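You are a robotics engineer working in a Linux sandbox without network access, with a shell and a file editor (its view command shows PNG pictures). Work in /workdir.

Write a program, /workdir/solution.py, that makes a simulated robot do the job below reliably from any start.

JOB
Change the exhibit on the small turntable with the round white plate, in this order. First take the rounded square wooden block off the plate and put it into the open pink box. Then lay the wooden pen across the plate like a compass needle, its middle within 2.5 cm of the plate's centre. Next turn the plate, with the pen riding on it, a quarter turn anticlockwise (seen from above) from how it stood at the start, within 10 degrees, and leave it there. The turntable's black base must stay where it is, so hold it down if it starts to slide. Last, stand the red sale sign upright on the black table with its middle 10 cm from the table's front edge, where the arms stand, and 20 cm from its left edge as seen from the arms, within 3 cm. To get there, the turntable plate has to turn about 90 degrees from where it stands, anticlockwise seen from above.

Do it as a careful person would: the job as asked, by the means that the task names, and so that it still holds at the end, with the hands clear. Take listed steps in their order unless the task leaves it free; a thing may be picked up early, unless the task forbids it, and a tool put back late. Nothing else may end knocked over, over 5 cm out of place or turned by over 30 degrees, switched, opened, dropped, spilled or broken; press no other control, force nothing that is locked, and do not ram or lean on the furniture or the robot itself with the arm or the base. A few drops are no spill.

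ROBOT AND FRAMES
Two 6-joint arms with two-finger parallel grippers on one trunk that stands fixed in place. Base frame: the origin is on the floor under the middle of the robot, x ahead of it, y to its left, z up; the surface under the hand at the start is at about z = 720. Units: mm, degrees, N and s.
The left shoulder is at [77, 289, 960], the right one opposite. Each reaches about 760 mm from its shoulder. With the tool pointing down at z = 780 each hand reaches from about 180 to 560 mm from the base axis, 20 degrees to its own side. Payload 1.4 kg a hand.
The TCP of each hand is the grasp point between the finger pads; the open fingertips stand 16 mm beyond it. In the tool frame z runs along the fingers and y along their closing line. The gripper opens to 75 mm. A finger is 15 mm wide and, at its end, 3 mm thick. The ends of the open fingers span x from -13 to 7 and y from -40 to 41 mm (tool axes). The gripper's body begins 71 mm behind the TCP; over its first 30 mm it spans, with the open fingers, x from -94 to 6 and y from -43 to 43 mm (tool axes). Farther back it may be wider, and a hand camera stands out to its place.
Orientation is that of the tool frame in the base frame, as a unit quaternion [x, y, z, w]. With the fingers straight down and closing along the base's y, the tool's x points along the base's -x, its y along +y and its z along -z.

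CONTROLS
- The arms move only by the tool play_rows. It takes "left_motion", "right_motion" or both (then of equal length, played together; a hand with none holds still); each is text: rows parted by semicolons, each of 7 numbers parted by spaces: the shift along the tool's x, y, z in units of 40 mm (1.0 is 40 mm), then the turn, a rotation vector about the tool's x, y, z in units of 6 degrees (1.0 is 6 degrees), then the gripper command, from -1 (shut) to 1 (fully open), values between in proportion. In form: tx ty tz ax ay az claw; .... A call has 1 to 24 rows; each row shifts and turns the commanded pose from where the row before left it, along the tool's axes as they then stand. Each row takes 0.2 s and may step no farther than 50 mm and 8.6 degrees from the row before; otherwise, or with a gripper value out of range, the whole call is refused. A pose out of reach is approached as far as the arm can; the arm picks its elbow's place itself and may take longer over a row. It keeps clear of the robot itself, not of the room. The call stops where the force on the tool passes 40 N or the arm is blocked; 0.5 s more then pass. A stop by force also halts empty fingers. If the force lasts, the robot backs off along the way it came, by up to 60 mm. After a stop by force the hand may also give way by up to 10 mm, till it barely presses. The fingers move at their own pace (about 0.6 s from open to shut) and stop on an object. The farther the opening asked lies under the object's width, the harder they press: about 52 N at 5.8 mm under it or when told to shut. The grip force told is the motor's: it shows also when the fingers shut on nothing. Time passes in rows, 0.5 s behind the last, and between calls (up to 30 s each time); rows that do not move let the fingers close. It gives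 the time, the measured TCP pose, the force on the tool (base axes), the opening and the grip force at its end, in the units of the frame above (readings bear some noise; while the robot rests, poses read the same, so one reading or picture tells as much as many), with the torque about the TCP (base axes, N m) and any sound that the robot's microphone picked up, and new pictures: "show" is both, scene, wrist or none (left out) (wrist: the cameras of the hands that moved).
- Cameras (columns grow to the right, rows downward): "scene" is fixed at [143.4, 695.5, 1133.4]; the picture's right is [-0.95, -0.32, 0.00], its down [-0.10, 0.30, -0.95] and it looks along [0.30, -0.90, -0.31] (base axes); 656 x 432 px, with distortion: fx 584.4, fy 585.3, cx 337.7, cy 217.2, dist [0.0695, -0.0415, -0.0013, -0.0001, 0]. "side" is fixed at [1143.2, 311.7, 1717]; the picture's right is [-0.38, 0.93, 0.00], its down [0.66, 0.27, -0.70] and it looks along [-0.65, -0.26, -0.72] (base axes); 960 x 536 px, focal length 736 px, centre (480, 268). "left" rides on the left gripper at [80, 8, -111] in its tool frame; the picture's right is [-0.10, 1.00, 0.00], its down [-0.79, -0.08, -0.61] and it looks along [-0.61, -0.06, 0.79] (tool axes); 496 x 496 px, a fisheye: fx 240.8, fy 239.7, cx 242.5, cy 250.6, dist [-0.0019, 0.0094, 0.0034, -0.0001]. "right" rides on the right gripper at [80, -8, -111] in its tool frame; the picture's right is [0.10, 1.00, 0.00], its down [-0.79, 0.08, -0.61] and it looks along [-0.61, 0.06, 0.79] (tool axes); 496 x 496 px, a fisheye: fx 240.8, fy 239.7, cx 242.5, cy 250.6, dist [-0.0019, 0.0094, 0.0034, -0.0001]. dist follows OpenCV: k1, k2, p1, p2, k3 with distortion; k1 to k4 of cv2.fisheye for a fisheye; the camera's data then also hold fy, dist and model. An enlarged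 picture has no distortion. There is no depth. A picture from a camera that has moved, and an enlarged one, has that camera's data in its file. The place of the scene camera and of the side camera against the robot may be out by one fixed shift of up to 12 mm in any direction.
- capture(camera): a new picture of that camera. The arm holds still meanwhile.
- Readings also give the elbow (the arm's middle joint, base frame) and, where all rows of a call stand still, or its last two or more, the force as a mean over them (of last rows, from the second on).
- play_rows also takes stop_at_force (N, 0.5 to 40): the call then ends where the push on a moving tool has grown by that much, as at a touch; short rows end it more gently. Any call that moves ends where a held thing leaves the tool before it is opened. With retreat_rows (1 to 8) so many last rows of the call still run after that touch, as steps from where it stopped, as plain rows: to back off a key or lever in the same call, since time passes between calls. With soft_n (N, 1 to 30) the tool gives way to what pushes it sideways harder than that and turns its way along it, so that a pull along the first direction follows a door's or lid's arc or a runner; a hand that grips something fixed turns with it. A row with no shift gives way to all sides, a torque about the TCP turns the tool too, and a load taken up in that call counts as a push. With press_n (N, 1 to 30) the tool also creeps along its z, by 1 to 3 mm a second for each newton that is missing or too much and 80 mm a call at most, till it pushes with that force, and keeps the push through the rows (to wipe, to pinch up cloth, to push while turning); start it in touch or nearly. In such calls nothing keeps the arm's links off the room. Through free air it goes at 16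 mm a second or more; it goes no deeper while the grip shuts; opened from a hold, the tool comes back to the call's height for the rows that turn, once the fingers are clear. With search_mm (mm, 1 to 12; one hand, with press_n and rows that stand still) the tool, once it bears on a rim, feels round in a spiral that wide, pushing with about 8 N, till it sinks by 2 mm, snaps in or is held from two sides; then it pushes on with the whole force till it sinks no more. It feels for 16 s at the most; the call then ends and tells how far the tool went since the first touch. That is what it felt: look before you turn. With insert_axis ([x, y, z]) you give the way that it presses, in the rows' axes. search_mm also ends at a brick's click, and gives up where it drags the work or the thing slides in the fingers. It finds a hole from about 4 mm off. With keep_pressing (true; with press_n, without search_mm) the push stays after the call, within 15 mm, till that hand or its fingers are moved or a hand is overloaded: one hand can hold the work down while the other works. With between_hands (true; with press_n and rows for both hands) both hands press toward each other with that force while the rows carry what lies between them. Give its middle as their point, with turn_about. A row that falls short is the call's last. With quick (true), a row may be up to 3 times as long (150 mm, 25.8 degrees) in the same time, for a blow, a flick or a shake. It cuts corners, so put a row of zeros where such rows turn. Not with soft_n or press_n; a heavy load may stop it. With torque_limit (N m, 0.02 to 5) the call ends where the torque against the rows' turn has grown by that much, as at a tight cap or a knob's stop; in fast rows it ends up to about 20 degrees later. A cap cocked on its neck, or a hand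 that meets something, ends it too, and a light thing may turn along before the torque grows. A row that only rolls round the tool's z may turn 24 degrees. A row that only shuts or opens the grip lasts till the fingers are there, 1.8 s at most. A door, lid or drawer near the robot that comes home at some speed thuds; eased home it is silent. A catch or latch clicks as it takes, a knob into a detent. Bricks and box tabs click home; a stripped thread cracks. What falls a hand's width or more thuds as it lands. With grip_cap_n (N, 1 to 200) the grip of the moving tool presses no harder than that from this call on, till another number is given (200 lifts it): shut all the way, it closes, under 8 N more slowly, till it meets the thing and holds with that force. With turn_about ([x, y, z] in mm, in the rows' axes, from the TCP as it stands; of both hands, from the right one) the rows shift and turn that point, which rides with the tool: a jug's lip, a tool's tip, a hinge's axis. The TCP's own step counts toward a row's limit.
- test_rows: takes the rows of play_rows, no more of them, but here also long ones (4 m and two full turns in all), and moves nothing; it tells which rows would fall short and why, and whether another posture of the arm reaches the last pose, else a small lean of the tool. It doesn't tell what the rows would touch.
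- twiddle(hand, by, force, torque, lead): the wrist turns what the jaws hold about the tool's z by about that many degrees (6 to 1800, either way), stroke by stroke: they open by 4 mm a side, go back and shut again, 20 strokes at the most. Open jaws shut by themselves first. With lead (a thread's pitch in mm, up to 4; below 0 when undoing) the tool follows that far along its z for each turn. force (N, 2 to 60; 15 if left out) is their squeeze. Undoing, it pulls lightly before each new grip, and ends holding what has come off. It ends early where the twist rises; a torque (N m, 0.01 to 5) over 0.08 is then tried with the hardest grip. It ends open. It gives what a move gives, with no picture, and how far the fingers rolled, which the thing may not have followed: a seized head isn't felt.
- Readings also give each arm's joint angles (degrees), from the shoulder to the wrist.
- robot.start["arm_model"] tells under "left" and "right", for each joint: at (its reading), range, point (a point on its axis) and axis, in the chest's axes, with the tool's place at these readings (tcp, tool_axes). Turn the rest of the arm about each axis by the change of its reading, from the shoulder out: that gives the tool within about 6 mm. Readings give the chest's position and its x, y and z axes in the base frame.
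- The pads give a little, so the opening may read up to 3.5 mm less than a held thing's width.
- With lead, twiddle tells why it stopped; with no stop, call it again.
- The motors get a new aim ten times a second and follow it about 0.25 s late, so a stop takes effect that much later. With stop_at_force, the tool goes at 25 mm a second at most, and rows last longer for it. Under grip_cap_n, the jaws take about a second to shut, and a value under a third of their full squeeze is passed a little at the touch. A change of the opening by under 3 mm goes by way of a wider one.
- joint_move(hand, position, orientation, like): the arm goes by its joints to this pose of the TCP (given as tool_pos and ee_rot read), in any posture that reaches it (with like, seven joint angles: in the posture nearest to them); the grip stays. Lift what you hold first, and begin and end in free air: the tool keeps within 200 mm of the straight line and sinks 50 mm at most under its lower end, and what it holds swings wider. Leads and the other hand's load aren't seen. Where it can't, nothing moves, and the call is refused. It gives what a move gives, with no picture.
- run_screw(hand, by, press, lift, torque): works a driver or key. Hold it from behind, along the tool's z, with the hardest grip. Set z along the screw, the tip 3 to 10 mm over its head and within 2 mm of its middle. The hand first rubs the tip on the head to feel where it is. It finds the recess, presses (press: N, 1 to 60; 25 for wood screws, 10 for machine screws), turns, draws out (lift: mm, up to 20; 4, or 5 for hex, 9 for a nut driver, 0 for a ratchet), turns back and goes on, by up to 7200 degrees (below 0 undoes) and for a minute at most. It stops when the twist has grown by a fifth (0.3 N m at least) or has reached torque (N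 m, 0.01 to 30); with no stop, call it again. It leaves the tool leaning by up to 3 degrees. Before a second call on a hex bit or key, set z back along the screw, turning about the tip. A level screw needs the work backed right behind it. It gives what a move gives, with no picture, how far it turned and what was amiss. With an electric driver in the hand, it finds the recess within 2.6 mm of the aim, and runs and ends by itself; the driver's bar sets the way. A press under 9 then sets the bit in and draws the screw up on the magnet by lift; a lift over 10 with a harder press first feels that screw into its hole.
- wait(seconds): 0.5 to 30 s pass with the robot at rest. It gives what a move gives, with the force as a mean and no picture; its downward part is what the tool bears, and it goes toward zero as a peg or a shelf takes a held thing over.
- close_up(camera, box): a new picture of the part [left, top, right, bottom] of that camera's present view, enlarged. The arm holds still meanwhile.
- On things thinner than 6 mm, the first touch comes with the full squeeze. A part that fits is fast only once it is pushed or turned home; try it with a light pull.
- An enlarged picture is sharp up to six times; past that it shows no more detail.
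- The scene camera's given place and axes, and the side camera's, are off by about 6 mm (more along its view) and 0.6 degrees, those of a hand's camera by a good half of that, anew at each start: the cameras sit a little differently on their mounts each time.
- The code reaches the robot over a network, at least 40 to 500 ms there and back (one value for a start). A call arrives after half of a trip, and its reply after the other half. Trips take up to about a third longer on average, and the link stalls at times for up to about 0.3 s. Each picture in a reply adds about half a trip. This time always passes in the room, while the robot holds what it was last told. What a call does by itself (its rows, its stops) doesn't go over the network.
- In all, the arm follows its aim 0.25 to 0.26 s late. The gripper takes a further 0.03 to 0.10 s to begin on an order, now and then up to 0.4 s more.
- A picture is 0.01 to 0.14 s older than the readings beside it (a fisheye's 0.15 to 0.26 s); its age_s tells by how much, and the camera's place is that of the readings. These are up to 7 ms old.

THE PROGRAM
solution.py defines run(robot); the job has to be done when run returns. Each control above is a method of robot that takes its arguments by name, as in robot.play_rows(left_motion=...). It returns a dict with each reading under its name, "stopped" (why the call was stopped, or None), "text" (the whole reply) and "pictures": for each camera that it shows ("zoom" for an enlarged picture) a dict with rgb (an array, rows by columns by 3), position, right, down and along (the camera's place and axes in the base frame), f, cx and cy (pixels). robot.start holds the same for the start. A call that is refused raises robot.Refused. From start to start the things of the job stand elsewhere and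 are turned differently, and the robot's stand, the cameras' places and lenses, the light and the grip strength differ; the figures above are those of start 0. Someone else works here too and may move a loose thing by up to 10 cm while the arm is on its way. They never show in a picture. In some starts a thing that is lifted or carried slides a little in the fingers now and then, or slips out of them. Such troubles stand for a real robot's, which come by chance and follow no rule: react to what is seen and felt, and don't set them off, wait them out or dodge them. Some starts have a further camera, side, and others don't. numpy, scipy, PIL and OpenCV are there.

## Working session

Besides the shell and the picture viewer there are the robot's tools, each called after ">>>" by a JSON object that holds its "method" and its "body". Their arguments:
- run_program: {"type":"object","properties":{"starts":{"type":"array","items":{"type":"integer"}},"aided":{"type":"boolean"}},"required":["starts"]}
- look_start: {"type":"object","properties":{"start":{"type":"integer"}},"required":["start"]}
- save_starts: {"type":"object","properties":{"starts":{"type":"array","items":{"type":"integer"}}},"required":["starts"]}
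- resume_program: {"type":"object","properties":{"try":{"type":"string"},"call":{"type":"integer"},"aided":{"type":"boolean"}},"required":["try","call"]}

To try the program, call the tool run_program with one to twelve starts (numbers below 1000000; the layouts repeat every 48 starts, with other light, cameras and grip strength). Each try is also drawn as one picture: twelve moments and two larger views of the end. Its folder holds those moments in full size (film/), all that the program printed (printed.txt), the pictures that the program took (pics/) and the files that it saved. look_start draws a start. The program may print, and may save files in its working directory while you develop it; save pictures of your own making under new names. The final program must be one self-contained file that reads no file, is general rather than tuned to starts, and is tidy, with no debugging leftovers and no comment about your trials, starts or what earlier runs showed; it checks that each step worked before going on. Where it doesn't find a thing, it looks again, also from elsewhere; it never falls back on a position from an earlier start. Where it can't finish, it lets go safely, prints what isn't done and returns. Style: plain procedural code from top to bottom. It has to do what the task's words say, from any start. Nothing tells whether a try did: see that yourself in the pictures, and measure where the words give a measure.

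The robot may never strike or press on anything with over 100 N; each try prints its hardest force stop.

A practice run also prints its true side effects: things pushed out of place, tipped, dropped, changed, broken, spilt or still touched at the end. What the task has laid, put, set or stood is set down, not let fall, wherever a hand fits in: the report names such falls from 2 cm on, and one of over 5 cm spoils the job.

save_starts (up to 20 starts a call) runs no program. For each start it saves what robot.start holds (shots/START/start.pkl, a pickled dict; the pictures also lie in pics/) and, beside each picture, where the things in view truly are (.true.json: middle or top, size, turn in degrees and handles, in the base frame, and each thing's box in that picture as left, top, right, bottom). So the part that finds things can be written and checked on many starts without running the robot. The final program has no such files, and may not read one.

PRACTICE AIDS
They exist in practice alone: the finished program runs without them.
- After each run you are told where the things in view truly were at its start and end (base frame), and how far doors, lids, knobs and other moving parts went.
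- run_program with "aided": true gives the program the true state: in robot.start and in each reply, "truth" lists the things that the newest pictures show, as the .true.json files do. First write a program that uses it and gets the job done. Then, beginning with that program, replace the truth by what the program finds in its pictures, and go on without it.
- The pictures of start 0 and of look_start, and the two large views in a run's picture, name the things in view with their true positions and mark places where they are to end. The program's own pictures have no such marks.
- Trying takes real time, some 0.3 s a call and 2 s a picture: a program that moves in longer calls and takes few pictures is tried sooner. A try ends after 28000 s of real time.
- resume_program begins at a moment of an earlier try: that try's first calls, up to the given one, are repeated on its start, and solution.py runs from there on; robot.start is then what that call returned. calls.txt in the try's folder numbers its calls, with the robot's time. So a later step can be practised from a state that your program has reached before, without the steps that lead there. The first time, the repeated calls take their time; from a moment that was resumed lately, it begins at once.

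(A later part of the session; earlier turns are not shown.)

```bash
cd /workdir; cat src/b_see.py
```

```text
# ---------------------------------------------------------------- pictures

def finger_points(gap, side):
    """The corners of a finger in the tool frame."""
    inner = gap / 2
    return np.array([(6, inner, 16), (-8, inner + 3, 16), (6, inner + 25, -55), (6, inner, -55),
                     (-50, inner + 10, -27), (-94, inner, -45), (-94, inner + 15, -58)]) * [1, side, 1]


def new_view(picture, tool, gap, level):
    """A picture of a hand's camera.  level is the hand's true height, roll and pitch less those that it reads."""
    camera = np.eye(4)
    camera[:3] = np.array([picture[key] for key in ("right", "down", "along", "position")], float).T
    red, green, blue = np.moveaxis(cv2.GaussianBlur(picture["rgb"].astype(np.float32), (0, 0), 0.7), 2, 0)
    lowest, highest = np.minimum(np.minimum(red, green), blue), np.maximum(np.maximum(red, green), blue)
    colours = {
        "pale": np.maximum(2 * lowest - highest, 0) / 150,
        "wood": np.clip(np.minimum((red - blue) / 2, 1.5 * (green - blue) + 8), 0, np.maximum(3 * (red - green) + 20, 0)) / 25,
        "red": np.maximum(red - 1.4 * green - 0.2 * blue, 0) / 60,
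        "pink": np.minimum(red - green, 3 * (blue - green) + 20) / 30,
        "table": np.clip(0.5 - (green - red - 4) / (green + red + 20) * 12, 0, 1),
        "grey": green / 100,
        "creases": np.hypot(*np.gradient(np.log(green + blue + 40))) * 25,
    }
    view = SimpleNamespace(picture=picture, tool=tool, mount=inverse(tool) @ camera, colours=colours,
                           level=np.array(level, float), doubt=np.diag([5.0, 3.0, 3.0]) ** 2)
    view.free = np.zeros(red.shape, np.uint8)
    view.free[3:-3, 3:-3] = 1
    if picture.get("model") == "fisheye":
        rows, columns = np.indices(red.shape)
        view.free[np.hypot(columns - picture["cx"], rows - picture["cy"]) > 1.05 * picture["f"]] = 0
    for corners in finger_points(gap, 1), finger_points(gap, -1), lattice((6, -94), (-70, 70), (-58, -100)):
        hide(view, inverse(view.mount), ((corners[:, None] + corners) / 2).reshape(-1, 3))
    return view


def hide(view, seen_as, points):
    """Take the part of the picture that these points span out of account."""
    hull = cv2.convexHull(np.clip(pixels(view, seen_as, points), -5000, 5000).astype(np.int32))
    cv2.fillConvexPoly(view.free, hull, 0)
    cv2.polylines(view.free, [hull], True, 0, int(view.picture["f"] / 16))


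def to_camera(view, level=None):
    return inverse(levelled(view.tool, view.level if level is None else level) @ view.mount)


def pixels(view, seen_as, points):
    """Where points lie in the picture; seen_as takes them into the camera's frame."""
    picture = view.picture
    x, y, z = np.moveaxis(carried(seen_as, points), -1, 0)
    if picture.get("model") == "fisheye":
        off_axis = np.hypot(x, y) + 1e-9
        angle = np.arctan2(off_axis, z)
        scale = angle * np.polyval(np.r_[picture["dist"][::-1], 1], np.minimum(angle, 1.5) ** 2) / off_axis
    else:
        scale = 1 / np.maximum(z, 1e-3)
    return np.stack([picture["f"] * x * scale + picture["cx"],
                     picture.get("fy", picture["f"]) * y * scale + picture["cy"]], axis=-1)


def sampled(image, spots, order=1):
    return map_coordinates(image, [spots[..., 1], spots[..., 0]], order=order, mode="nearest")


def in_sight(view, spots):
    return sampled(view.free, spots, order=0) > 0


def outline(parts, eye):
    """Points round the outline of convex parts as seen from the eye, and the outline's direction at each."""
    along = unit(parts[0].mean(axis=0) - eye)
    side = unit(np.cross(along, (0.31, 0.93, 0.17)))
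    axes = np.array([side, np.cross(along, side)]).T

    def flat(points):
        return (1000 * (points - eye) @ axes / np.maximum((points - eye) @ along, 1)[:, None]).astype(np.float32)

    hulls = [part[cv2.convexHull(flat(part), returnPoints=False)[:, 0]] for part in parts]
    points, directions = [], []
    for hull in hulls:
        edges = np.roll(hull, -1, axis=0) - hull
        lengths = np.linalg.norm(edges, axis=1)
        ends = np.cumsum(lengths)
        marks = np.arange(1.5, ends[-1], max(3.0, ends[-1] / 150))
        edge = np.searchsorted(ends, marks)
        round_it = hull[edge] + edges[edge] * (1 - (ends[edge] - marks) / lengths[edge])[:, None]
        others = [flat(other) for other in hulls if other is not hull]
        bare = [all(cv2.pointPolygonTest(other, (float(u), float(v)), True) < -4 for other in others)
                for u, v in flat(round_it)]
        points.append(round_it[bare])
        directions.append(unit(edges[edge])[bare])
    return np.vstack(points), np.vstack(directions)


def edges_near(view, thing, seen_as, reach):
    """For the outline's points that are in sight: the outward normal in the picture, the nearest place within reach
    where the thing's colour ends, and by how much it drops there."""
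    points, directions = outline(thing.parts, inverse(seen_as)[:3, 3])
    spots = pixels(view, seen_as, points)
    tangents = unit(pixels(view, seen_as, points + directions) - spots)
    normals = np.c_[tangents[:, 1], -tangents[:, 0]]
    real = np.ones(len(points), bool) if thing is not TABLE else np.abs(points[:, :2]).min(axis=1) < 0.1
    usable = real & in_sight(view, spots)
    points, spots, normals = points[usable], spots[usable], normals[usable]
    steps = np.arange(-reach - 3, reach + 3.1, 0.5)
    profiles = sampled(view.colours[thing.colour], spots[:, None] + normals[:, None] * steps[:, None])
    drops = -8 * gaussian_filter1d(profiles, 1.5, axis=1, order=1)
    best = 6 + np.argmax((np.minimum(drops, 0.6 + 0.2 * drops) / (1 + (steps / reach) ** 2))[:, 6:-6], axis=1)
    before, peak, after = (drops[np.arange(len(best)), best + i] for i in (-1, 0, 1))
    offsets = steps[best] + 0.25 * np.clip((before - after) / np.minimum(before - 2 * peak + after, -1e-6), -2, 2)
    return SimpleNamespace(points=points, normals=normals, offsets=offsets, spots=spots + normals * offsets[:, None],
                           drops=peak, share=usable.sum() / max(real.sum(), 1))


def fit(view, thing, pose, freedom, reaches=(14, 10, 7, 5, 3, 3)):
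    """Fit a thing's outline to the picture, together with the hand's level.  freedom is how far the thing may be from
    the pose, along and about its length, its side and the upright."""
    prior = np.zeros((9, 9))
    prior[:6, :6] = np.diag(1 / (np.array(freedom, float) + 1e-3) ** 2)
    prior[6:, 6:] = np.linalg.inv(view.doubt)
    zoom = np.sqrt(view.picture["f"] / 240)

    axes = frame(pose[:3, 3], yaw_of(pose))
    lying = inverse(axes) @ pose

    def seen_as(change):
        return to_camera(view, view.level + change[6:]) @ axes @ twist(change[:6]) @ lying

    change, firmness = np.zeros(9), prior
    for reach in np.round(np.array(reaches) * zoom):
        edges = edges_near(view, thing, seen_as(change), reach)
        clear = edges.drops > 0.2
        if clear.sum() < 8:
            break

        def misses(trial):
            return ((pixels(view, seen_as(trial), edges.points) - edges.spots) * edges.normals).sum(axis=1)[clear]

        miss = misses(change)
        slopes = np.array([misses(change + 0.01 * axis) - miss for axis in np.eye(9)]).T / 0.01
        step = np.zeros(9)
        for tolerance in reach * np.array([1.0, 0.6, 0.4, 0.3]):
            weights = 1 / (1 + ((miss + slopes @ step) / tolerance) ** 2) ** 2 / (2.0 * zoom) ** 2
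            firmness = slopes.T @ (slopes * weights[:, None]) + prior
            step = -np.linalg.solve(firmness, slopes.T @ (weights * miss) + prior @ change)
        change = change + step
    edges = edges_near(view, thing, seen_as(change), np.round(4 * zoom))
    matches = np.clip(edges.drops / 0.3, 0, 1) * np.exp(-(edges.offsets / (2 * zoom)) ** 2)
    quality = matches.sum() / max(len(matches), 20) * min(1, edges.share / 0.4) - 0.005 * change @ prior @ change
    if thing is BOX and len(matches):
        pink = sampled(view.colours["pink"], edges.spots[:, None] + edges.normals[:, None] * np.arange(5)[:, None])
        quality *= min(1, 2 * np.mean(pink.max(axis=1) > 0.5))
    return SimpleNamespace(pose=axes @ twist(change[:6]) @ lying, level=view.level + change[6:], quality=quality,
                           doubt=np.linalg.inv(firmness)[6:, 6:] + np.diag([1.5, 0.3, 0.3]) ** 2, share=edges.share)


def ground(places, thing, spots):
    """The height at which the thing would stand at these spots."""
    heights = np.full(spots.shape[:-1], PLATE_Z if thing is PLATE else TABLE_Z)
    if thing is BLOCK or thing is PEN:
        if "plate" in places:
            heights[np.linalg.norm(spots[..., :2] - places["plate"][:2, 3], axis=-1) < PLATE_RADIUS] = PLATE_Z
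        if "box" in places:
            heights[(np.abs(carried(inverse(places["box"]), spots)[..., :2]) < (92, 52)).all(axis=-1)] = BOX_FLOOR_Z
    return heights


def standing(places, thing, pose):
    """The level footprint under a thing."""
    place = footprint(thing, pose)[:3, 3]
    return frame((*place[:2], ground(places, thing, place)), yaw_of(pose))


def likely_poses(view, places, thing, count=3):
    """The upright poses on a coarse grid where the picture looks most like the thing."""
    image = np.clip(view.colours[thing.colour], 0, 1)
    seen_as = to_camera(view)
    grid = np.stack(np.meshgrid(np.arange(120.0, 880, 7), np.arange(-640.0, 640, 7), [0.0]), axis=-1)[:, :, 0]
    grid[..., 2] = ground(places, thing, grid)
    spots = pixels(view, seen_as, grid + thing.inside.mean(axis=0))
    coloured = (sampled(image, spots) > 0.4) & in_sight(view, spots)
    grid = grid[cv2.dilate(coloured.astype(np.uint8), np.ones((9, 9), np.uint8)) > 0]
    scores = np.zeros((len(grid), len(thing.yaws)))
    for column, yaw in enumerate(thing.yaws):
        for points, sign in (thing.inside, 1), (thing.outside, -1):
            spots = pixels(view, seen_as, grid[:, None] + carried(frame(yaw=yaw), points))
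            free = in_sight(view, spots)
            unseen = 0.25 * (~free).sum(axis=1)
            shown = (sampled(image, spots, order=0) * free).sum(axis=1)
            scores[:, column] += sign * (shown + 0.5 * unseen) / (free.sum(axis=1) + unseen)
    poses = []
    while len(poses) < count and len(grid) and scores.max() > 0.25:
        row, column = np.unravel_index(np.argmax(scores), scores.shape)
        poses.append(frame(grid[row], thing.yaws[column]))
        scores[np.linalg.norm(grid - grid[row], axis=1) < 30] = 0
    return poses


def tab_showing(view, thing, found):
    """How plainly the edges of a thing's grip tab show where this fit puts them, from 0 to 1."""
    seen_as = to_camera(view, found.level) @ found.pose
    spots = pixels(view, seen_as, outline(thing.parts[-1:], inverse(seen_as)[:3, 3])[0])
    creases = cv2.dilate(view.colours["creases"], np.ones((3, 3), np.uint8))
    return np.mean(np.where(in_sight(view, spots), np.minimum(sampled(creases, spots), 1), 0.5))


def spot(view, places, thing):
    """Whether the view shows the thing.  If it does, the thing's place and the hand's level are brought up to date."""
    def fits(poses):
        return [fit(view, thing, pose @ frame(yaw=turn) @ lie.pose, thing.freedom)
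                for pose in poses for turn in thing.turns for lie in thing.rests]

    found = fits([standing(places, thing, places[thing.name])] if thing.name in places else [])
    if not any(one.quality > 0.85 for one in found):
        found += fits(likely_poses(view, places, thing))
    view.quality = max([one.quality for one in found] + [0])
    found = [one for one in found if one.quality > thing.enough]
    if not found:
        return False
    best = max(found, key=lambda one: one.quality + (0.5 * tab_showing(view, thing, one) if len(thing.turns) > 1 else 0))
    places[thing.name], view.level, view.doubt = best.pose, best.level, best.doubt
    return True
```

```bash
cd /workdir; cat src/c_arm.py
```

```text
# ---------------------------------------------------------------- arms

SHOULDERS = {"left": (60, 300, 960), "right": (60, -300, 960)}
UPPER_ARM, FOREARM, WRIST = 264.0, 252.2, 74.0
WRIST_TO_TOOL = np.array([44.0, 0.0, 166.4])
JOINT_RANGES = np.array([(-140, 140), (-88, 118), (-12, 161), (-74, 102), (-88, 88), (-118, 118)])
FINGERTIP = np.array([3.0, 0.0, 16.0])
OPEN = 75.0


def pointing(place, yaw, pitch):
    """The hand at a place, heading along yaw, with its fingers raised by pitch from straight down."""
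    return frame(place, yaw, 180 - pitch)


def new_arm(name, readings):
    """level: see new_view.  lag: how far each joint trails its command.  load and hold: the thing in the fingers and
    its pose in the tool frame."""
    arm = SimpleNamespace(name=name, shoulder=np.array(SHOULDERS[name], float), level=np.array([-4.0, 0.0, 0.0]),
                          lag=np.zeros(6), opening=OPEN, load=None, hold=None)
    note(arm, readings)
    return arm


def note(arm, readings):
    arm.tool = frame(readings[arm.name + "_tool_pos"])
    arm.tool[:3, :3] = Rotation.from_quat(readings[arm.name + "_ee_rot"]).as_matrix()
    arm.gap = readings[arm.name + "_finger_gap"]


def hand_of(arm):
    return levelled(arm.tool, arm.level)


def joints_for(arm, tool):
    """The joint angles for a pose of the tool, and how much of the arm's reach is to spare there."""
    wrist = carried(tool, -WRIST_TO_TOOL) - arm.shoulder
    turn = heading(wrist)
    fingers = tool[:3, 2] @ frame(yaw=turn)[:3, :3]
    lean, swing = heading(fingers[[2, 0]]) % 360, -np.degrees(np.arcsin(np.clip(fingers[1], -1, 1)))
    roll = yaw_of(inverse(frame(yaw=turn, pitch=lean, roll=swing)) @ tool)
    end = np.array([wrist[2], np.hypot(*wrist[:2]) - 20]) - WRIST * toward(lean)[:2]
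    elbow = np.degrees(np.arccos(np.clip((end @ end - UPPER_ARM ** 2 - FOREARM ** 2) / (2 * UPPER_ARM * FOREARM), -1, 1)))
    shoulder = heading(end) - heading(UPPER_ARM * toward(0) + FOREARM * toward(elbow))
    joints = np.array([turn, shoulder, elbow, lean - shoulder - elbow, swing, roll])
    return joints, UPPER_ARM + FOREARM - np.linalg.norm(end)


def links(arm, joints):
    """The frames of the forearm, the wrist and the tool."""
    turn, shoulder, elbow, bend, swing, roll = joints
    upper_arm = frame(arm.shoulder, yaw=turn) @ frame((20, 0, 0), pitch=shoulder)
    forearm = upper_arm @ frame((0, 0, UPPER_ARM), pitch=elbow)
    wrist = forearm @ frame((0, 0, FOREARM), pitch=bend)
    return forearm, wrist, wrist @ frame((0, 0, WRIST), roll=swing) @ frame(yaw=roll) @ frame(WRIST_TO_TOOL)


def between(start, end, stride, turn=6.0):
    """Evenly spaced poses after the start, on the straight way to the end."""
    step = np.r_[end[:3, 3] - start[:3, 3], untwist(end @ inverse(start))[3:]]
    count = int(max(np.linalg.norm(step[:3]) / stride, np.linalg.norm(step[3:]) / turn)) + 1
    return [nudged(start, step * k / count) for k in range(1, count + 1)]


def play(robot, arm, steps, openings):
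    rows = [" ".join(f"{value:.4f}" for value in (*step[:3] / 40, *step[3:] / 6, 2 * opening / OPEN - 1))
            for step, opening in zip(steps, openings)]
    arm.opening = openings[-1]
    for first in range(0, len(rows), 24):
        reply = robot.play_rows(**{arm.name + "_motion": "; ".join(rows[first:first + 24])})
        note(arm, reply)
        if reply["stopped"]:
            arm.lag = np.zeros(6)
            raise Setback(f"the {arm.name} arm was stopped: {reply['stopped']}")


def follow(robot, arm, tools, opening):
    """Lead the tool through poses as it reads them.  Each joint is sent ahead by what friction makes it trail."""
    joints = joints_for(arm, arm.tool)[0]
    command, steps = links(arm, joints + arm.lag)[2], []
    for tool in tools:
        before, joints = joints, joints_for(arm, tool)[0]
        friction = np.array([0.18, 0.1 + apart(tool, frame(arm.shoulder)) / 850, 0.42, 0.3, 0.3, 0.25])
        arm.lag = np.clip(arm.lag + 4 * (joints - before), -friction, friction)
        for pose in between(command, links(arm, joints + arm.lag)[2], 45, 8):
            steps.append(untwist(inverse(command) @ pose))
            command = pose
    steps.append(np.zeros(6))
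    play(robot, arm, steps, np.linspace(arm.opening, opening, len(steps) + 1)[1:])


def move(robot, arm, goals, stride=30.0, corrections=0, opening=None):
    """Take the hand through true poses in straight lines, by strides of so many mm."""
    tools = [arm.tool]
    for goal in goals:
        tools += between(tools[-1], levelled(goal, -arm.level), stride)
    follow(robot, arm, tools[1:], arm.opening if opening is None else opening)
    for _ in range(corrections):
        if np.linalg.norm(arm.tool[:3, 3] - tools[-1][:3, 3]) > 2:
            follow(robot, arm, between(arm.tool, tools[-1], stride), arm.opening)


def grip(robot, arm, opening):
    play(robot, arm, np.zeros((3, 6)), [opening] * 3)


# ---------------------------------------------------------------- planning

def solid(corners):
    return np.unique(ConvexHull(corners).equations.round(4), axis=0)


FINGERS = {side: solid(finger_points(0, side)) for side in (1, -1)}
GRIPPER = [solid(lattice((6, -94), (-50, 50), (-58, -110))), solid(lattice((-8, -80), (-38, 38), (-110, -200))),
           solid(lattice((66, 108), (-28, 28), (-100, -144)))]
FOREARM_LINK = solid(lattice((-35, 35), (-35, 35), (0, FOREARM)))
WRIST_LINK = solid(lattice((-40, 40), (-42, 42), (-38, WRIST + 35)))
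ROBOT_BEAM = lattice((130, 170), range(-420, 421, 15), (820, 850, 880))
IMPOSSIBLE = 100.0


def obstacles(places, without=()):
    return np.vstack([ROBOT_BEAM] + [carried(places[thing.name], thing.bulk) for thing in THINGS
                                     if thing.name in places and thing.name not in without])


def awkwardness(arm, hand, cloud, opening, hold=None):
    """A cost that grows as the arm nears its limits, or as it or its load nears a cloud of points."""
    joints, spare = joints_for(arm, hand)
    margin = np.minimum(joints - JOINT_RANGES[:, 0], JOINT_RANGES[:, 1] - joints).min()
    cost = max(0, 1.15 - spare / 17) ** 2 + max(0, 1.15 - margin / 12) ** 2
    if cost > 4:
        return IMPOSSIBLE * cost
    forearm, wrist, _ = links(arm, joints)
    parts = [(forearm, FOREARM_LINK, 30), (wrist, WRIST_LINK, 30)] + [(hand, part, 25) for part in GRIPPER]
    parts += [(hand @ frame((0, side * opening / 2, 0)), FINGERS[side], 15) for side in FINGERS]
    if hold is not None:
        parts.append((hand @ hold, solid(arm.load.bulk), 25))
    shortfall = max(1.15 - (carried(inverse(pose), cloud) @ faces[:, :3].T + faces[:, 3]).max(axis=1).min() / room
                    for pose, faces, room in parts)
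    return IMPOSSIBLE * (cost + max(0, shortfall) ** 2)


def option(cost, hands, opening, hold=None, **details):
    """A way to do something: what it costs in itself, and the poses that the hand has to take for it."""
    return SimpleNamespace(cost=cost, hands=hands, opening=opening, hold=hold, **details)


def cheapest(arm, options, cloud):
    """The best option that is possible, with its awkwardness added to its cost, or None."""
    best = None
    for candidate in sorted(options, key=lambda one: one.cost):
        bound, worst = min(IMPOSSIBLE, best.cost - candidate.cost if best else np.inf), 0.0
        for hand in candidate.hands:
            if worst < bound:
                worst = max(worst, awkwardness(arm, hand, cloud, candidate.opening, candidate.hold))
        if worst < bound:
            candidate.cost += worst
            best = candidate
    return best


def needed(plan, purpose):
    if plan is None:
        raise Setback(f"the arm has no clear way to {purpose}")
    return plan


def raised(pose, height):
    """The pose, no lower than this height."""
    return shifted(pose, UP * max(0, height - pose[2, 3]))


def route(places, arm, start, goal, hold=None):
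    """The corners of a clear way for the hand: straight if it can be, else over or round what is in between."""
    lowest = min(start[2, 3], goal[2, 3])
    ways = [(0, [goal])] + [(rise / 8, [raised(start, lowest + rise), raised(goal, lowest + rise), goal])
                            for rise in (30, 60, 100, 140, 180)]
    middle = between(start, goal, 1, 1)
    middle = middle[len(middle) // 2]
    ways += [(distance / 10 + rise / 3, [shifted(middle, distance * toward(angle) + rise * UP), goal])
             for distance in (30, 60, 100, 140) for angle in range(0, 360, 45) for rise in (0, 30, 70)]
    options = []
    for cost, corners in ways:
        hands = [hand for one, other in zip([start] + corners, corners) for hand in between(one, other, 20, 10)]
        options.append(option(cost, [hand for hand in hands if distance_between(hand, start) > 12] or [goal],
                              max(arm.gap, arm.opening), hold, corners=corners))
    return needed(cheapest(arm, options, obstacles(places)), "where it has to go").corners


def travel(robot, places, arm, goal, corrections=1, opening=None):
    move(robot, arm, route(places, arm, hand_of(arm), goal, arm.hold), 25 if arm.load else 35, corrections, opening)
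```

```bash
cd /workdir; cat src/d_job.py
```

```text
# ---------------------------------------------------------------- looking for things

PARKED = {"left": pointing((320, 310, 980), 0, 15), "right": pointing((320, -310, 980), 0, 15)}
LOOKOUTS = {
    "left": [pointing((355, 200, 980), 0, 3), pointing((380, 150, 990), 0, 50), pointing((340, 90, 985), -20, 8),
             pointing((420, 230, 985), -25, 30), pointing((330, 270, 980), 10, 3), pointing((430, 40, 990), -10, 55)],
    "right": [pointing((340, -260, 950), 0, 8), pointing((380, -370, 980), 0, 12), pointing((350, -140, 960), 25, 12),
              pointing((420, -250, 985), -10, 30), pointing((290, -340, 950), -20, 3)],
}


def look(robot, places, arm, things=()):
    """Take a picture with the hand's camera, level it by the plate and look for things in it.  The view's "found"
    names those that it shows."""
    view = new_view(robot.capture(camera=arm.name)["pictures"][arm.name], arm.tool, arm.gap, arm.level)
    if arm.load:
        find_in_hand(view, arm)
    view.found = [thing.name for thing in (PLATE, *things) if spot(view, places, thing)]
    arm.level = view.level
    return view


def find_in_hand(view, arm):
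    """Bring the load's pose in the fingers up to date, since it may have slid, and blank it out of the view."""
    hand, doubt = hand_of(arm), view.doubt
    view.doubt = np.eye(3) * 1e-4
    found = [fit(view, arm.load, shifted(hand @ arm.hold, -drop * UP), (6, 2, 6, 4, 10, 5)) for drop in (0, 9, 18, 27)]
    best = max(found, key=lambda one: one.quality - 0.002 * distance_between(one.pose, hand @ arm.hold))
    view.quality = best.quality
    if best.quality > 0.5:
        arm.hold = inverse(hand) @ best.pose
    view.doubt = doubt
    hide(view, inverse(view.mount) @ arm.hold, np.vstack(arm.load.parts))


def locate(robot, places, arm, thing, also=()):
    """Look for a thing from where the hand is, then from one lookout after the other."""
    for lookout in [None] + LOOKOUTS[arm.name]:
        if lookout is not None:
            travel(robot, places, arm, lookout, corrections=0)
        if thing.name in look(robot, places, arm, (*also, thing)).found:
            return
    raise Setback(f"the {thing.name} isn't to be seen")


# ---------------------------------------------------------------- taking things and setting them down

# pitch: the hand's best pitch; with the block it leans back far enough to stay over the box.  lift and rise: how high
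# the thing is lifted, and brought over its place.  leg: how far it goes between looks.
HANDLING = {"block": SimpleNamespace(pitch=35, lift=40, rise=85, leg=600),
            "pen": SimpleNamespace(pitch=25, lift=40, rise=35, leg=600),
            "sign": SimpleNamespace(pitch=15, lift=22, rise=22, leg=130)}


def destination(places, arm, thing):
    """Where a thing is to stand, and the heading that it should have there."""
    if thing is BLOCK:
        return np.r_[places["box"][:2, 3], BOX_FLOOR_Z], heading(places["box"][:3, 3] - arm.shoulder) / 2
    if thing is PEN:
        return places["plate"][:3, 3], heading(places["plate"][:3, 3] - SHOULDERS["left"])
    return carried(places["table"], (100, -200, 0)), yaw_of(places["table"]) + 90


def plan_set_down(places, arm, thing, hold, lie):
    """The hand's best pose for standing a thing at its place, and the pose above it."""
    place, best_yaw = destination(places, arm, thing)
    options = []
    for turn in range(-180, 180, 5):
        hand = frame(place, best_yaw + turn) @ lie.pose @ inverse(hold)
        options.append(option(abs(wrapped(turn, 180)) / 2, [hand, shifted(hand, HANDLING[thing.name].rise * UP)], 45))
    return cheapest(arm, options, obstacles(places, without=[thing.name, "box"]))


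def backed(hand, back, rise):
    return shifted(hand, rise * UP - back * hand[:3, 2])


def pinches(point, length_yaw, width, pitch):
    """Ways to pinch the block or the pen with the fingertips at a point."""
    for yaw in length_yaw, length_yaw + 180:
        hand = pointing(point, yaw, pitch) @ frame(-FINGERTIP)
        hover = backed(hand, 25, 50)
        for cost, play in (0, 44), (4, 31), (15, 18):
            yield option(cost, [hand, hover], min(width + play, OPEN), way=[hover, shifted(hand, 25 * UP), hand, hand])


def board_grasps(point, length_yaw, width, pitch):
    """Ways to take the sign by its board.  A far sign can only be reached askew: the hand then goes a little to the
    side, and comes back while the fingers shut and swing the board in between them."""
    for skew in range(-55, 56, 5):
        for yaw in length_yaw + skew, length_yaw + 180 + skew:
            end = pointing(point - 10 * np.sin(np.radians(pitch)) * toward(yaw), yaw, pitch)
            start = shifted(end, 25 * np.sin(np.radians(skew)) * toward(yaw + 90))
            hover = backed(start, 75, 25)
            yield option(1.2 * abs(skew), [start, shifted(end, HANDLING["sign"].lift * UP), hover], OPEN,
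                         way=[hover, backed(start, 55, 10), start, end])


def plan_grasp(places, arm, thing):
    """The best grasp from which the thing can also be set down at its place, or None."""
    pose = places[thing.name]
    lie = rest_of(thing, pose)
    point = carried(footprint(thing, pose), lie.grip)
    options = []
    for pitch in range(0, 86 if thing is SIGN else 46, 5):
        grasps = list((board_grasps if thing is SIGN else pinches)(point, yaw_of(pose), lie.width, pitch))
        delivery = plan_set_down(places, arm, thing, hold_in(grasps[0].way[-1], pose), lie)
        for grasp in grasps if delivery else []:
            grasp.cost += 0.6 * abs(pitch - HANDLING[thing.name].pitch) + delivery.cost
            grasp.cost += min(distance_between(grasp.way[0], hand_of(arm)) / 8, 8)
            options.append(grasp)
    return cheapest(arm, options, obstacles(places, without=[thing.name]))


def hold_in(hand, pose):
    """A thing's pose in the tool frame, once the shutting fingers have brought it into line."""
    return inverse(hand) @ nudged(pose, np.r_[0, 0, 0, 0, 0, wrapped(yaw_of(hand) - yaw_of(pose), 180)])


def pick_up(robot, places, arm, thing):
    """Go to a thing, see that it is still there, take it and lift it clear."""
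    for _ in range(6):
        grasp = needed(plan_grasp(places, arm, thing), f"the {thing.name}")
        hover, near, start, end = grasp.way
        if distance_between(hover, hand_of(arm)) < 30:
            break
        travel(robot, places, arm, hover)
        locate(robot, places, arm, thing)
    else:
        raise Setback(f"the {thing.name} doesn't stay in one place")
    move(robot, arm, [near], 20, 1, grasp.opening)
    move(robot, arm, [start], 10, 2)
    if thing is SIGN:
        move(robot, arm, [end], 2, opening=6)
    grip(robot, arm, 0)
    if abs(arm.gap - rest_of(thing, places[thing.name]).width - 2) > 5.5:
        raise Setback(f"the fingers missed the {thing.name}")
    arm.load, arm.hold = thing, hold_in(hand_of(arm), places.pop(thing.name))
    move(robot, arm, [shifted(hand_of(arm), HANDLING[thing.name].lift * UP)], 10, 1)


def check_hold(arm):
    if arm.gap < 3:
        raise Setback(f"the {arm.load.name} slipped out of the fingers")


def carry(robot, places, arm):
    """Bring the load over its place, leg by leg, and give the hand's pose for setting it down."""
    thing = arm.load
    for _ in range(14):
        check_hold(arm)
        view = look(robot, places, arm, [BOX] if thing is BLOCK else [])
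        lie = rest_of(thing, hand_of(arm) @ arm.hold)
        hand, hover = needed(plan_set_down(places, arm, thing, arm.hold, lie), f"the place for the {thing.name}").hands
        if distance_between(hover, hand_of(arm)) < 25:
            if thing is not BLOCK or "box" in view.found:
                return hand
            locate(robot, places, arm, BOX)
            continue
        corners = route(places, arm, hand_of(arm), hover, arm.hold)
        way = [pose for one, other in zip([hand_of(arm)] + corners, corners) for pose in between(one, other, 20)]
        move(robot, arm, way[:HANDLING[thing.name].leg // 20], 25, 1)
    raise Setback(f"the {thing.name} doesn't get to its place")


def set_down(robot, places, arm, hand):
    """Lower the load until it stands, let go of it and draw back."""
    thing = arm.load
    move(robot, arm, [shifted(hand, 12 * UP)], 15, 1)
    move(robot, arm, [shifted(hand, -3 * UP)], 6, 1)
    check_hold(arm)
    places[thing.name] = hand @ arm.hold
    arm.load = arm.hold = None
    grip(robot, arm, OPEN if thing is SIGN else arm.gap + 30)
    move(robot, arm, [backed(hand_of(arm), 10, 70)], 15)


def transfer(robot, places, arm, thing):
    pick_up(robot, places, arm, thing)
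    set_down(robot, places, arm, carry(robot, places, arm))


def let_go(robot, places, arm):
    """After a setback: lower whatever is still held onto what is under it, open the hand and lift it clear."""
    if arm.load:
        thing, pose = arm.load, hand_of(arm) @ arm.hold
        fall = max(0, carried(pose, thing.bulk)[:, 2].min() - ground(places, thing, pose[:3, 3]))
        places[thing.name] = standing(places, thing, pose)
        arm.load = arm.hold = None
        if arm.gap > 3:
            with suppress(Setback):
                move(robot, arm, [shifted(hand_of(arm), -fall * UP)], 8)
    with suppress(Setback):
        grip(robot, arm, OPEN if arm.opening > 0 or hand_of(arm)[2, 3] > 830 else 45)
        move(robot, arm, [raised(hand_of(arm), min(hand_of(arm)[2, 3] + 80, 950))], 15)
        grip(robot, arm, OPEN)


# ---------------------------------------------------------------- the plate

LETTERING_RADII = np.arange(66, 90, 0.5)


def plate_viewpoint(places, arm):
    """A pose from which the hand's camera sees the whole plate below the fingers."""
    centre = places["plate"][:3, 3]
    options = [option(pitch, [pointing(centre, heading(centre - arm.shoulder), pitch) @ frame((-55, 0, -120))], OPEN)
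               for pitch in range(25, 51, 5)]
    return needed(cheapest(arm, options, obstacles(places)), "a view of the plate").hands[0]


def read_plate(robot, places, arm, viewpoint, things=()):
    """A close view of the plate.  Its "lettering" is the print on the plate's border, unrolled by half degrees."""
    travel(robot, places, arm, viewpoint)
    view = look(robot, places, arm, things)
    if "plate" not in view.found:
        raise Setback("the plate isn't to be seen")
    rings = np.array([at_height(circle(radius, 720), 0) for radius in LETTERING_RADII]) + places["plate"][:3, 3]
    border = np.clip(pixels(view, to_camera(view), rings[-1]), 0, np.array(view.free.shape[::-1]) - 1)
    box = [int(value) for value in (*border.min(axis=0), *border.max(axis=0))]
    close = new_view(robot.close_up(camera=arm.name, box=box)["pictures"]["zoom"], arm.tool, arm.gap, view.level)
    spots = pixels(close, to_camera(close), rings)
    grey = gaussian_filter(sampled(close.colours["grey"], spots), 1, mode=("nearest", "wrap"))
    paper = grey_closing(grey, size=(11, 9), mode=("nearest", "wrap"))
    covered = (sampled(close.colours["wood"], spots) > 0.5) | ~in_sight(close, spots)
    ink = np.minimum(1 - grey / paper, 0.15) * ~grey_dilation(covered, size=(9, 9), mode=("nearest", "wrap"))
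    view.lettering = ink - gaussian_filter(ink, (0, 8), mode="wrap")
    return view


def lettering_turn(before, after):
    """By how much the print has turned from one close view to another, or None where no match stands out."""
    spectra = np.fft.rfft(after.lettering) * np.fft.rfft(before.lettering).conj()
    match = np.fft.irfft(spectra.sum(axis=0))
    best = np.argmax(match)
    rival = np.roll(match, -best)[10:-10].max()
    return wrapped(best / 2) if match[best] > 1.4 * rival else None


def push_plate_round(robot, places, arm, angle, press):
    """Turn the plate with the shut fingertips laid on it beside the pen, pressed on by so many mm."""
    centre = places["plate"][:3, 3]
    inward = heading(arm.shoulder - centre)

    def tips_at(bearing, pitch, height=0.0):
        return pointing(centre + 70 * toward(bearing) + height * UP, inward + 180, pitch) @ frame(-FINGERTIP)

    options = []
    for offset in range(-170, 181, 10):
        first = inward + offset - angle
        if abs(np.sin(np.radians(first - yaw_of(places["pen"])))) > 0.6:
            options += [option(abs(offset) / 5 + pitch / 5, [tips_at(first + angle * k / 3, pitch, 5) for k in range(4)],
                               0, first=first, pitch=pitch) for pitch in (20, 30, 40)]
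    stroke = needed(cheapest(arm, options, obstacles(places, without=["plate", "pen"])), "the plate")
    grip(robot, arm, 0)
    travel(robot, places, arm, tips_at(stroke.first, stroke.pitch, 60), corrections=0)
    move(robot, arm, [tips_at(stroke.first, stroke.pitch, 6)], 12, 2)
    touched = heading(carried(hand_of(arm), FINGERTIP) - centre)
    move(robot, arm, [shifted(hand_of(arm), -(6 + press) * UP)], 4)
    for _ in range(3):
        tips = carried(hand_of(arm), FINGERTIP) - centre
        left = wrapped(touched + angle - heading(tips))
        if abs(left) > 1.5:
            bearings = np.linspace(0, left, int(abs(left) / 6) + 2)[1:] + heading(tips)
            move(robot, arm, [tips_at(bearing, stroke.pitch, tips[2]) for bearing in bearings])
    move(robot, arm, [shifted(hand_of(arm), (press + 70) * UP)], 8)


# ---------------------------------------------------------------- the four steps

def survey(robot, places, arms):
    """Find what stands on the table, and note how the plate stands before anything is touched."""
    left, right = arms["left"], arms["right"]
    travel(robot, places, right, LOOKOUTS["right"][0], corrections=0)
    look(robot, places, right, [BOX])
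    for lookout in LOOKOUTS["left"][:2]:
        travel(robot, places, left, lookout, corrections=0)
        look(robot, places, left, [thing for thing in (TABLE, PEN, SIGN) if thing.name not in places])
    for thing in PLATE, SIGN, TABLE:
        if thing.name not in places:
            locate(robot, places, left, thing)
    viewpoint = plate_viewpoint(places, left)
    first = read_plate(robot, places, left, viewpoint, [BLOCK])
    first.viewpoint, first.centre = viewpoint, places["plate"].copy()
    travel(robot, places, left, PARKED["left"], corrections=0)
    return first


def park(robot, places, arm):
    travel(robot, places, arm, PARKED[arm.name], corrections=0)


def box_the_block(robot, places, arms, first):
    arm = arms["right"]
    if "box" not in places:
        locate(robot, places, arm, BOX)
    locate(robot, places, arm, BLOCK)
    transfer(robot, places, arm, BLOCK)
    locate(robot, places, arm, BLOCK, also=[BOX])
    if (np.abs(carried(inverse(places["box"]), places["block"][:3, 3])[:2]) > (75, 35)).any():
        raise Setback("the block isn't in the box")
    park(robot, places, arm)


def lay_the_pen(robot, places, arms, first):
    left, right = arms["left"], arms["right"]
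    locate(robot, places, left, PEN)
    by_left, by_right = plan_grasp(places, left, PEN), plan_grasp(places, right, PEN)
    if by_right and (not by_left or by_right.cost + 20 < by_left.cost):
        park(robot, places, left)
        transfer(robot, places, right, PEN)
        park(robot, places, right)
    else:
        transfer(robot, places, left, PEN)
    if "pen" not in read_plate(robot, places, left, first.viewpoint, [PEN]).found or apart(places["pen"], places["plate"]) > 16:
        raise Setback("the pen isn't in the middle of the plate")


def turn_the_plate(robot, places, arms, first):
    arm = arms["left"]
    press, turned, pen_yaw = 7.0, 0.0, yaw_of(places["pen"])
    for _ in range(7):
        view = read_plate(robot, places, arm, first.viewpoint, [PEN])
        by_pen = turned + wrapped(yaw_of(places["pen"]) - pen_yaw, 180)
        by_print = lettering_turn(first, view)
        turned, pen_yaw = by_pen if by_print is None else by_print, yaw_of(places["pen"])
        print(f"the plate has turned by {by_print} {by_pen:.1f} degrees", apart(places["plate"], first.centre))
        if abs(turned - 90) < 4:
            return
        push_plate_round(robot, places, arm, wrapped(90 - turned), press)
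    raise Setback("the plate doesn't come round to a quarter turn")


def move_the_sign(robot, places, arms, first):
    arm = arms["left"]
    locate(robot, places, arm, SIGN)
    transfer(robot, places, arm, SIGN)
    travel(robot, places, arm, pointing(destination(places, arm, SIGN)[0] + (70, 20, 270), 0, 3))
    view = look(robot, places, arm, [TABLE, SIGN])
    print(view.found, "sign off by", places["sign"][:3, 3] - destination(places, arm, SIGN)[0])


def attempt(robot, places, arms, step, first):
    """Try a step until it has worked, a few times at the most."""
    for _ in range(4):
        try:
            step(robot, places, arms, first)
            return True
        except Setback as setback:
            print("setback:", setback)
            for arm in arms.values():
                if arm.load or hand_of(arm)[2, 3] < 930:
                    let_go(robot, places, arm)
    return False


def run(robot):
    arms = {name: new_arm(name, robot.start) for name in SHOULDERS}
    places = {}
    first = survey(robot, places, arms)
    for step in box_the_block, lay_the_pen, turn_the_plate, move_the_sign:
        if not attempt(robot, places, arms, step, first):
            break
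```

```bash
cd /workdir; cat dev/tail.py; cat dev/rl.py; cat dev/t_plan.py; cat dev/src.py
```

```text
# ---------------------------------------------------------------- development recorder
import pickle as _pk, sys as _sys, traceback as _tb, time as _time
np.set_printoptions(precision=1, suppress=True, linewidth=200)
_LOG, _TXT, _TRUE = [], [], {}
_NAMES = {'wooden soap bar': 'block', 'gift box': 'box', 'wooden pen': 'pen', 'turntable plate': 'plate', 'sale sign': 'sign'}
def _stack():
    return '>'.join(f.name for f in _tb.extract_stack() if f.name[0] not in '_<' and f.name in globals() and f.name not in ('run', 'attempt', 'follow', 'play', 'look'))
def _say(*a): _TXT.append(' '.join(str(x) for x in a))
_print = print
def print(*a): _print(*a); _say('##', *a)
class _Rec:
    def __init__(self, robot): self.r = robot; self.start = robot.start; self.Refused = robot.Refused; self.n = 0
    def __getattr__(self, name):
        def call(**kw):
            rep = getattr(self.r, name)(**kw); self.n += 1; _TRUE['n'] = self.n
            _LOG.append((name, kw, {k: v for k, v in rep.items() if k != 'text'}))
            if name in ('capture', 'close_up'):
                _TRUE['now'] = {_NAMES[t['name']]: t for t in rep.get('truth', []) if t['name'] in _NAMES and 'centre' in t}
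            return rep
        return call
_spot, _move, _look, _run, _fih = spot, move, look, run, find_in_hand
def spot(view, places, thing):
    ok = _spot(view, places, thing); t = _TRUE.get('now', {}).get(thing.name)
    o = '    %s %s' % (thing.name, 'q%.2f' % getattr(view, 'quality', 0))
    if ok: o += ' at %s yaw %.0f tilt %.0f' % (places[thing.name][:3, 3], yaw_of(places[thing.name]), tilt_of(places[thing.name]))
    else: o += ' NOT FOUND'
    if t: o += '  TRUE %s yaw %s tilt %s %s' % (t['centre'], t.get('yaw'), t.get('tilt'), t.get('now', ''))
    _say(o); return ok
def find_in_hand(view, arm):
    old = hand_of(arm) @ arm.hold; r = _fih(view, arm); new = hand_of(arm) @ arm.hold; t = _TRUE.get('now', {}).get(arm.load.name)
    _say('    held q%.2f' % getattr(view, 'quality', 0), new[:3, 3], 'yaw %.0f tilt %.0f' % (yaw_of(new), tilt_of(new)), 'change', untwist(inverse(old) @ new), 'TRUE', t and (t['centre'], t.get('yaw'), t.get('tilt')))
    return r
def look(robot, places, arm, *a, **k):
    _say(_TRUE.get('n', 0) + 1, 'LOOK', _stack()); v = _look(robot, places, arm, *a, **k); _say('    level', v.level); return v
def move(robot, arm, goals, *a, **k):
    n = _TRUE.get('n', 0)
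    try: _move(robot, arm, goals, *a, **k)
    finally:
        H = hand_of(arm); g = goals[-1]; e = np.r_[H[:3, 3] - g[:3, 3], untwist(H @ inverse(g))[3:]]
        _say('%d-%d' % (n + 1, _TRUE.get('n', 0)), arm.name[0], _stack(), len(goals), g[:3, 3].round().astype(int), 'y%.0f p%.0f' % (heading(np.cross(g[:3, 1], UP)), np.degrees(np.arccos(-g[2, 2]))), 'err', e[:3], '%.1f' % np.linalg.norm(e[3:]), 'gap', arm.gap, 'F', np.round(_LOG[-1][2][arm.name + '_wrist_force']).astype(int))
def run(robot):
    t0 = _time.process_time()
    try: _run(_Rec(robot))
    except Exception: _print(_tb.format_exc()[-1200:])
    _print('calls', len(_LOG), 'pictures', sum(c[0] != 'play_rows' for c in _LOG), 'cpu %.0f' % (_time.process_time() - t0))
    _pk.dump((robot.start, _LOG), open('log.pkl', 'wb')); open('trace.txt', 'w').write('\n'.join(_TXT) + '\n')
exec(open('/workdir/dev/src.py').read())
import pickle,glob
NAMES={'wooden soap bar':'block','gift box':'box','wooden pen':'pen','turntable plate':'plate','sale sign':'sign'}
def runlog(run):
    d=run if run.startswith('/') else sorted(glob.glob('/workdir/runs/*'+run))[-1]
    st,L=pickle.load(open(d+'/log.pkl','rb')); last=st; out={}
    for n,(name,kw,r) in enumerate(L,1):
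        if 'left_tool_pos' in r: last=r
        if name in('capture','close_up'):
            h=kw['camera']; p=list(r['pictures'].values())[0]
            tr={NAMES[t['name']]:t for t in r.get('truth',[]) if t['name'] in NAMES and 'centre' in t}
            out[n]=SimpleNamespace(pic=p,hand=h,tool=tool_of(last,h),gap=last[h+'_finger_gap'],truth=tr,zoom=name=='close_up')
    return out
def vw(e,level=(-3,0,0)): return new_view(e.pic,e.tool,e.gap,level)
def sheet(ims,cols=3,size=496,name='/workdir/dev/o.png'):
    ims=[cv2.resize(i,(size,size*i.shape[0]//i.shape[1]),interpolation=cv2.INTER_AREA) for i in ims]; H=max(i.shape[0] for i in ims)
    ims=[np.vstack([i,np.zeros((H-i.shape[0],size,3),np.uint8)]) for i in ims]
    while len(ims)%cols: ims.append(ims[0]*0)
    cv2.imwrite(name,np.vstack([np.hstack(ims[i:i+cols]) for i in range(0,len(ims),cols)]))
def bgr(e,tag=''):
    im=e.pic['rgb'][:,:,::-1].copy(); cv2.putText(im,str(tag),(5,22),0,0.7,(0,255,255),2); return im
if __name__=='__main__' and sys.argv[0].endswith('rl.py'):
    E=runlog(sys.argv[1]); sheet([bgr(E[int(n)],n) for n in sys.argv[2:]])
exec(open('/workdir/dev/src.py').read())
import geo,time
def yp(g): return '%4.0f/%2.0f'%(heading(np.cross(g[:3,1],UP)),np.degrees(np.arccos(-g[2,2])))
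def world(s):
    T=geo.truth(s); pc=np.array(T['show turntable top#top']['top'],float)
    f=lambda n,z,dy=0: frame((*T[n]['centre'][:2],z),T[n]['yaw']+dy)
    return {'plate':frame((*pc[:2],762)),'table':frame((pc[0]-220,pc[1]+420,720)),'box':f('gift box',720),'pen':f('wooden pen',720),'block':f('wooden soap bar',762),'sign':f('sale sign',720)}
if __name__=='__main__':
  for s in map(int,sys.argv[1:]):
    P=world(s); d=geo.load(s); L,R=new_arm('left',d),new_arm('right',d); o=[]; t0=time.time()
    def worst(arm,hands,cloud,op,hold=None): return max(awkwardness(arm,h,cloud,op,hold) for h in hands)
    def way(arm,a,b):
        c=route(P,arm,a,b,arm.hold); hs=[h for x,y in zip([a]+c,c) for h in between(x,y,20,10)]
        return 'r%d(%.0f)'%(len(c),worst(arm,hs,obstacles(P),max(arm.gap,arm.opening),arm.hold))
    try:
        vp=plate_viewpoint(P,L); o.append(yp(vp)+' '+way(L,LOOKOUTS['left'][1],vp))
        for arm,th in((R,BLOCK),(L,PEN),(L,SIGN)):
            for a in L,R: a.gap=a.opening=75; a.load=a.hold=None; a.tool=PARKED[a.name]
            g=plan_grasp(P,arm,th)
            if th is PEN:
                g2=plan_grasp(P,R,th)
                if g2 and (not g or g2.cost+20<g.cost): g,arm=g2,R
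            needed(g,th.name); end=g.way[-1]
            o.append('| %s %s %s(%.0f) %s'%(th.name,arm.name[0],yp(end),g.cost,way(arm,vp if th is SIGN else PARKED[arm.name],g.way[0])))
            pose=P.pop(th.name); pose = pose @ frame(yaw=wrapped(yaw_of(end) - yaw_of(pose), 180))
            arm.load,arm.hold,arm.gap,arm.opening=th,inverse(end)@pose,6,0
            d=plan_set_down(P,arm,th,arm.hold,th.rests[0]); hand,hover=d.hands
            o.append('> %s(%.0f) %s'%(yp(hand),d.cost,way(arm,shifted(end,HANDLING[th.name].lift*UP),hover)))
            P[th.name]=hand@arm.hold
            if th is PEN: P['pen']=P['pen']@frame(yaw=90)
    except Setback as e: o.append('FAIL '+str(e))
    print(s,*o,'%.0fs'%(time.time()-t0))
import glob,sys
sys.path.insert(0,'/workdir/dev')
CODE=''.join(open(f).read() for f in sorted(glob.glob('/workdir/src/[a-y]_*.py')))
exec(compile(CODE,'/workdir/dev/all.py','exec'))
open('/workdir/dev/all.py','w').write(CODE)
np.set_printoptions(precision=1,suppress=True,linewidth=200)
def tool_of(r,h):
    T=np.eye(4); T[:3,:3]=Rotation.from_quat(r[h+'_ee_rot']).as_matrix(); T[:3,3]=r[h+'_tool_pos']; return T
def paint(im,view,thing,f,col=(0,255,0)):
    s=to_camera(view,f.level)@f.pose; P,_=outline(thing.parts,inverse(s)[:3,3])
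    for u in pixels(view,s,P): cv2.circle(im,tuple(int(round(float(a))) for a in np.clip(u,-9,3000)),0,col,-1)
```

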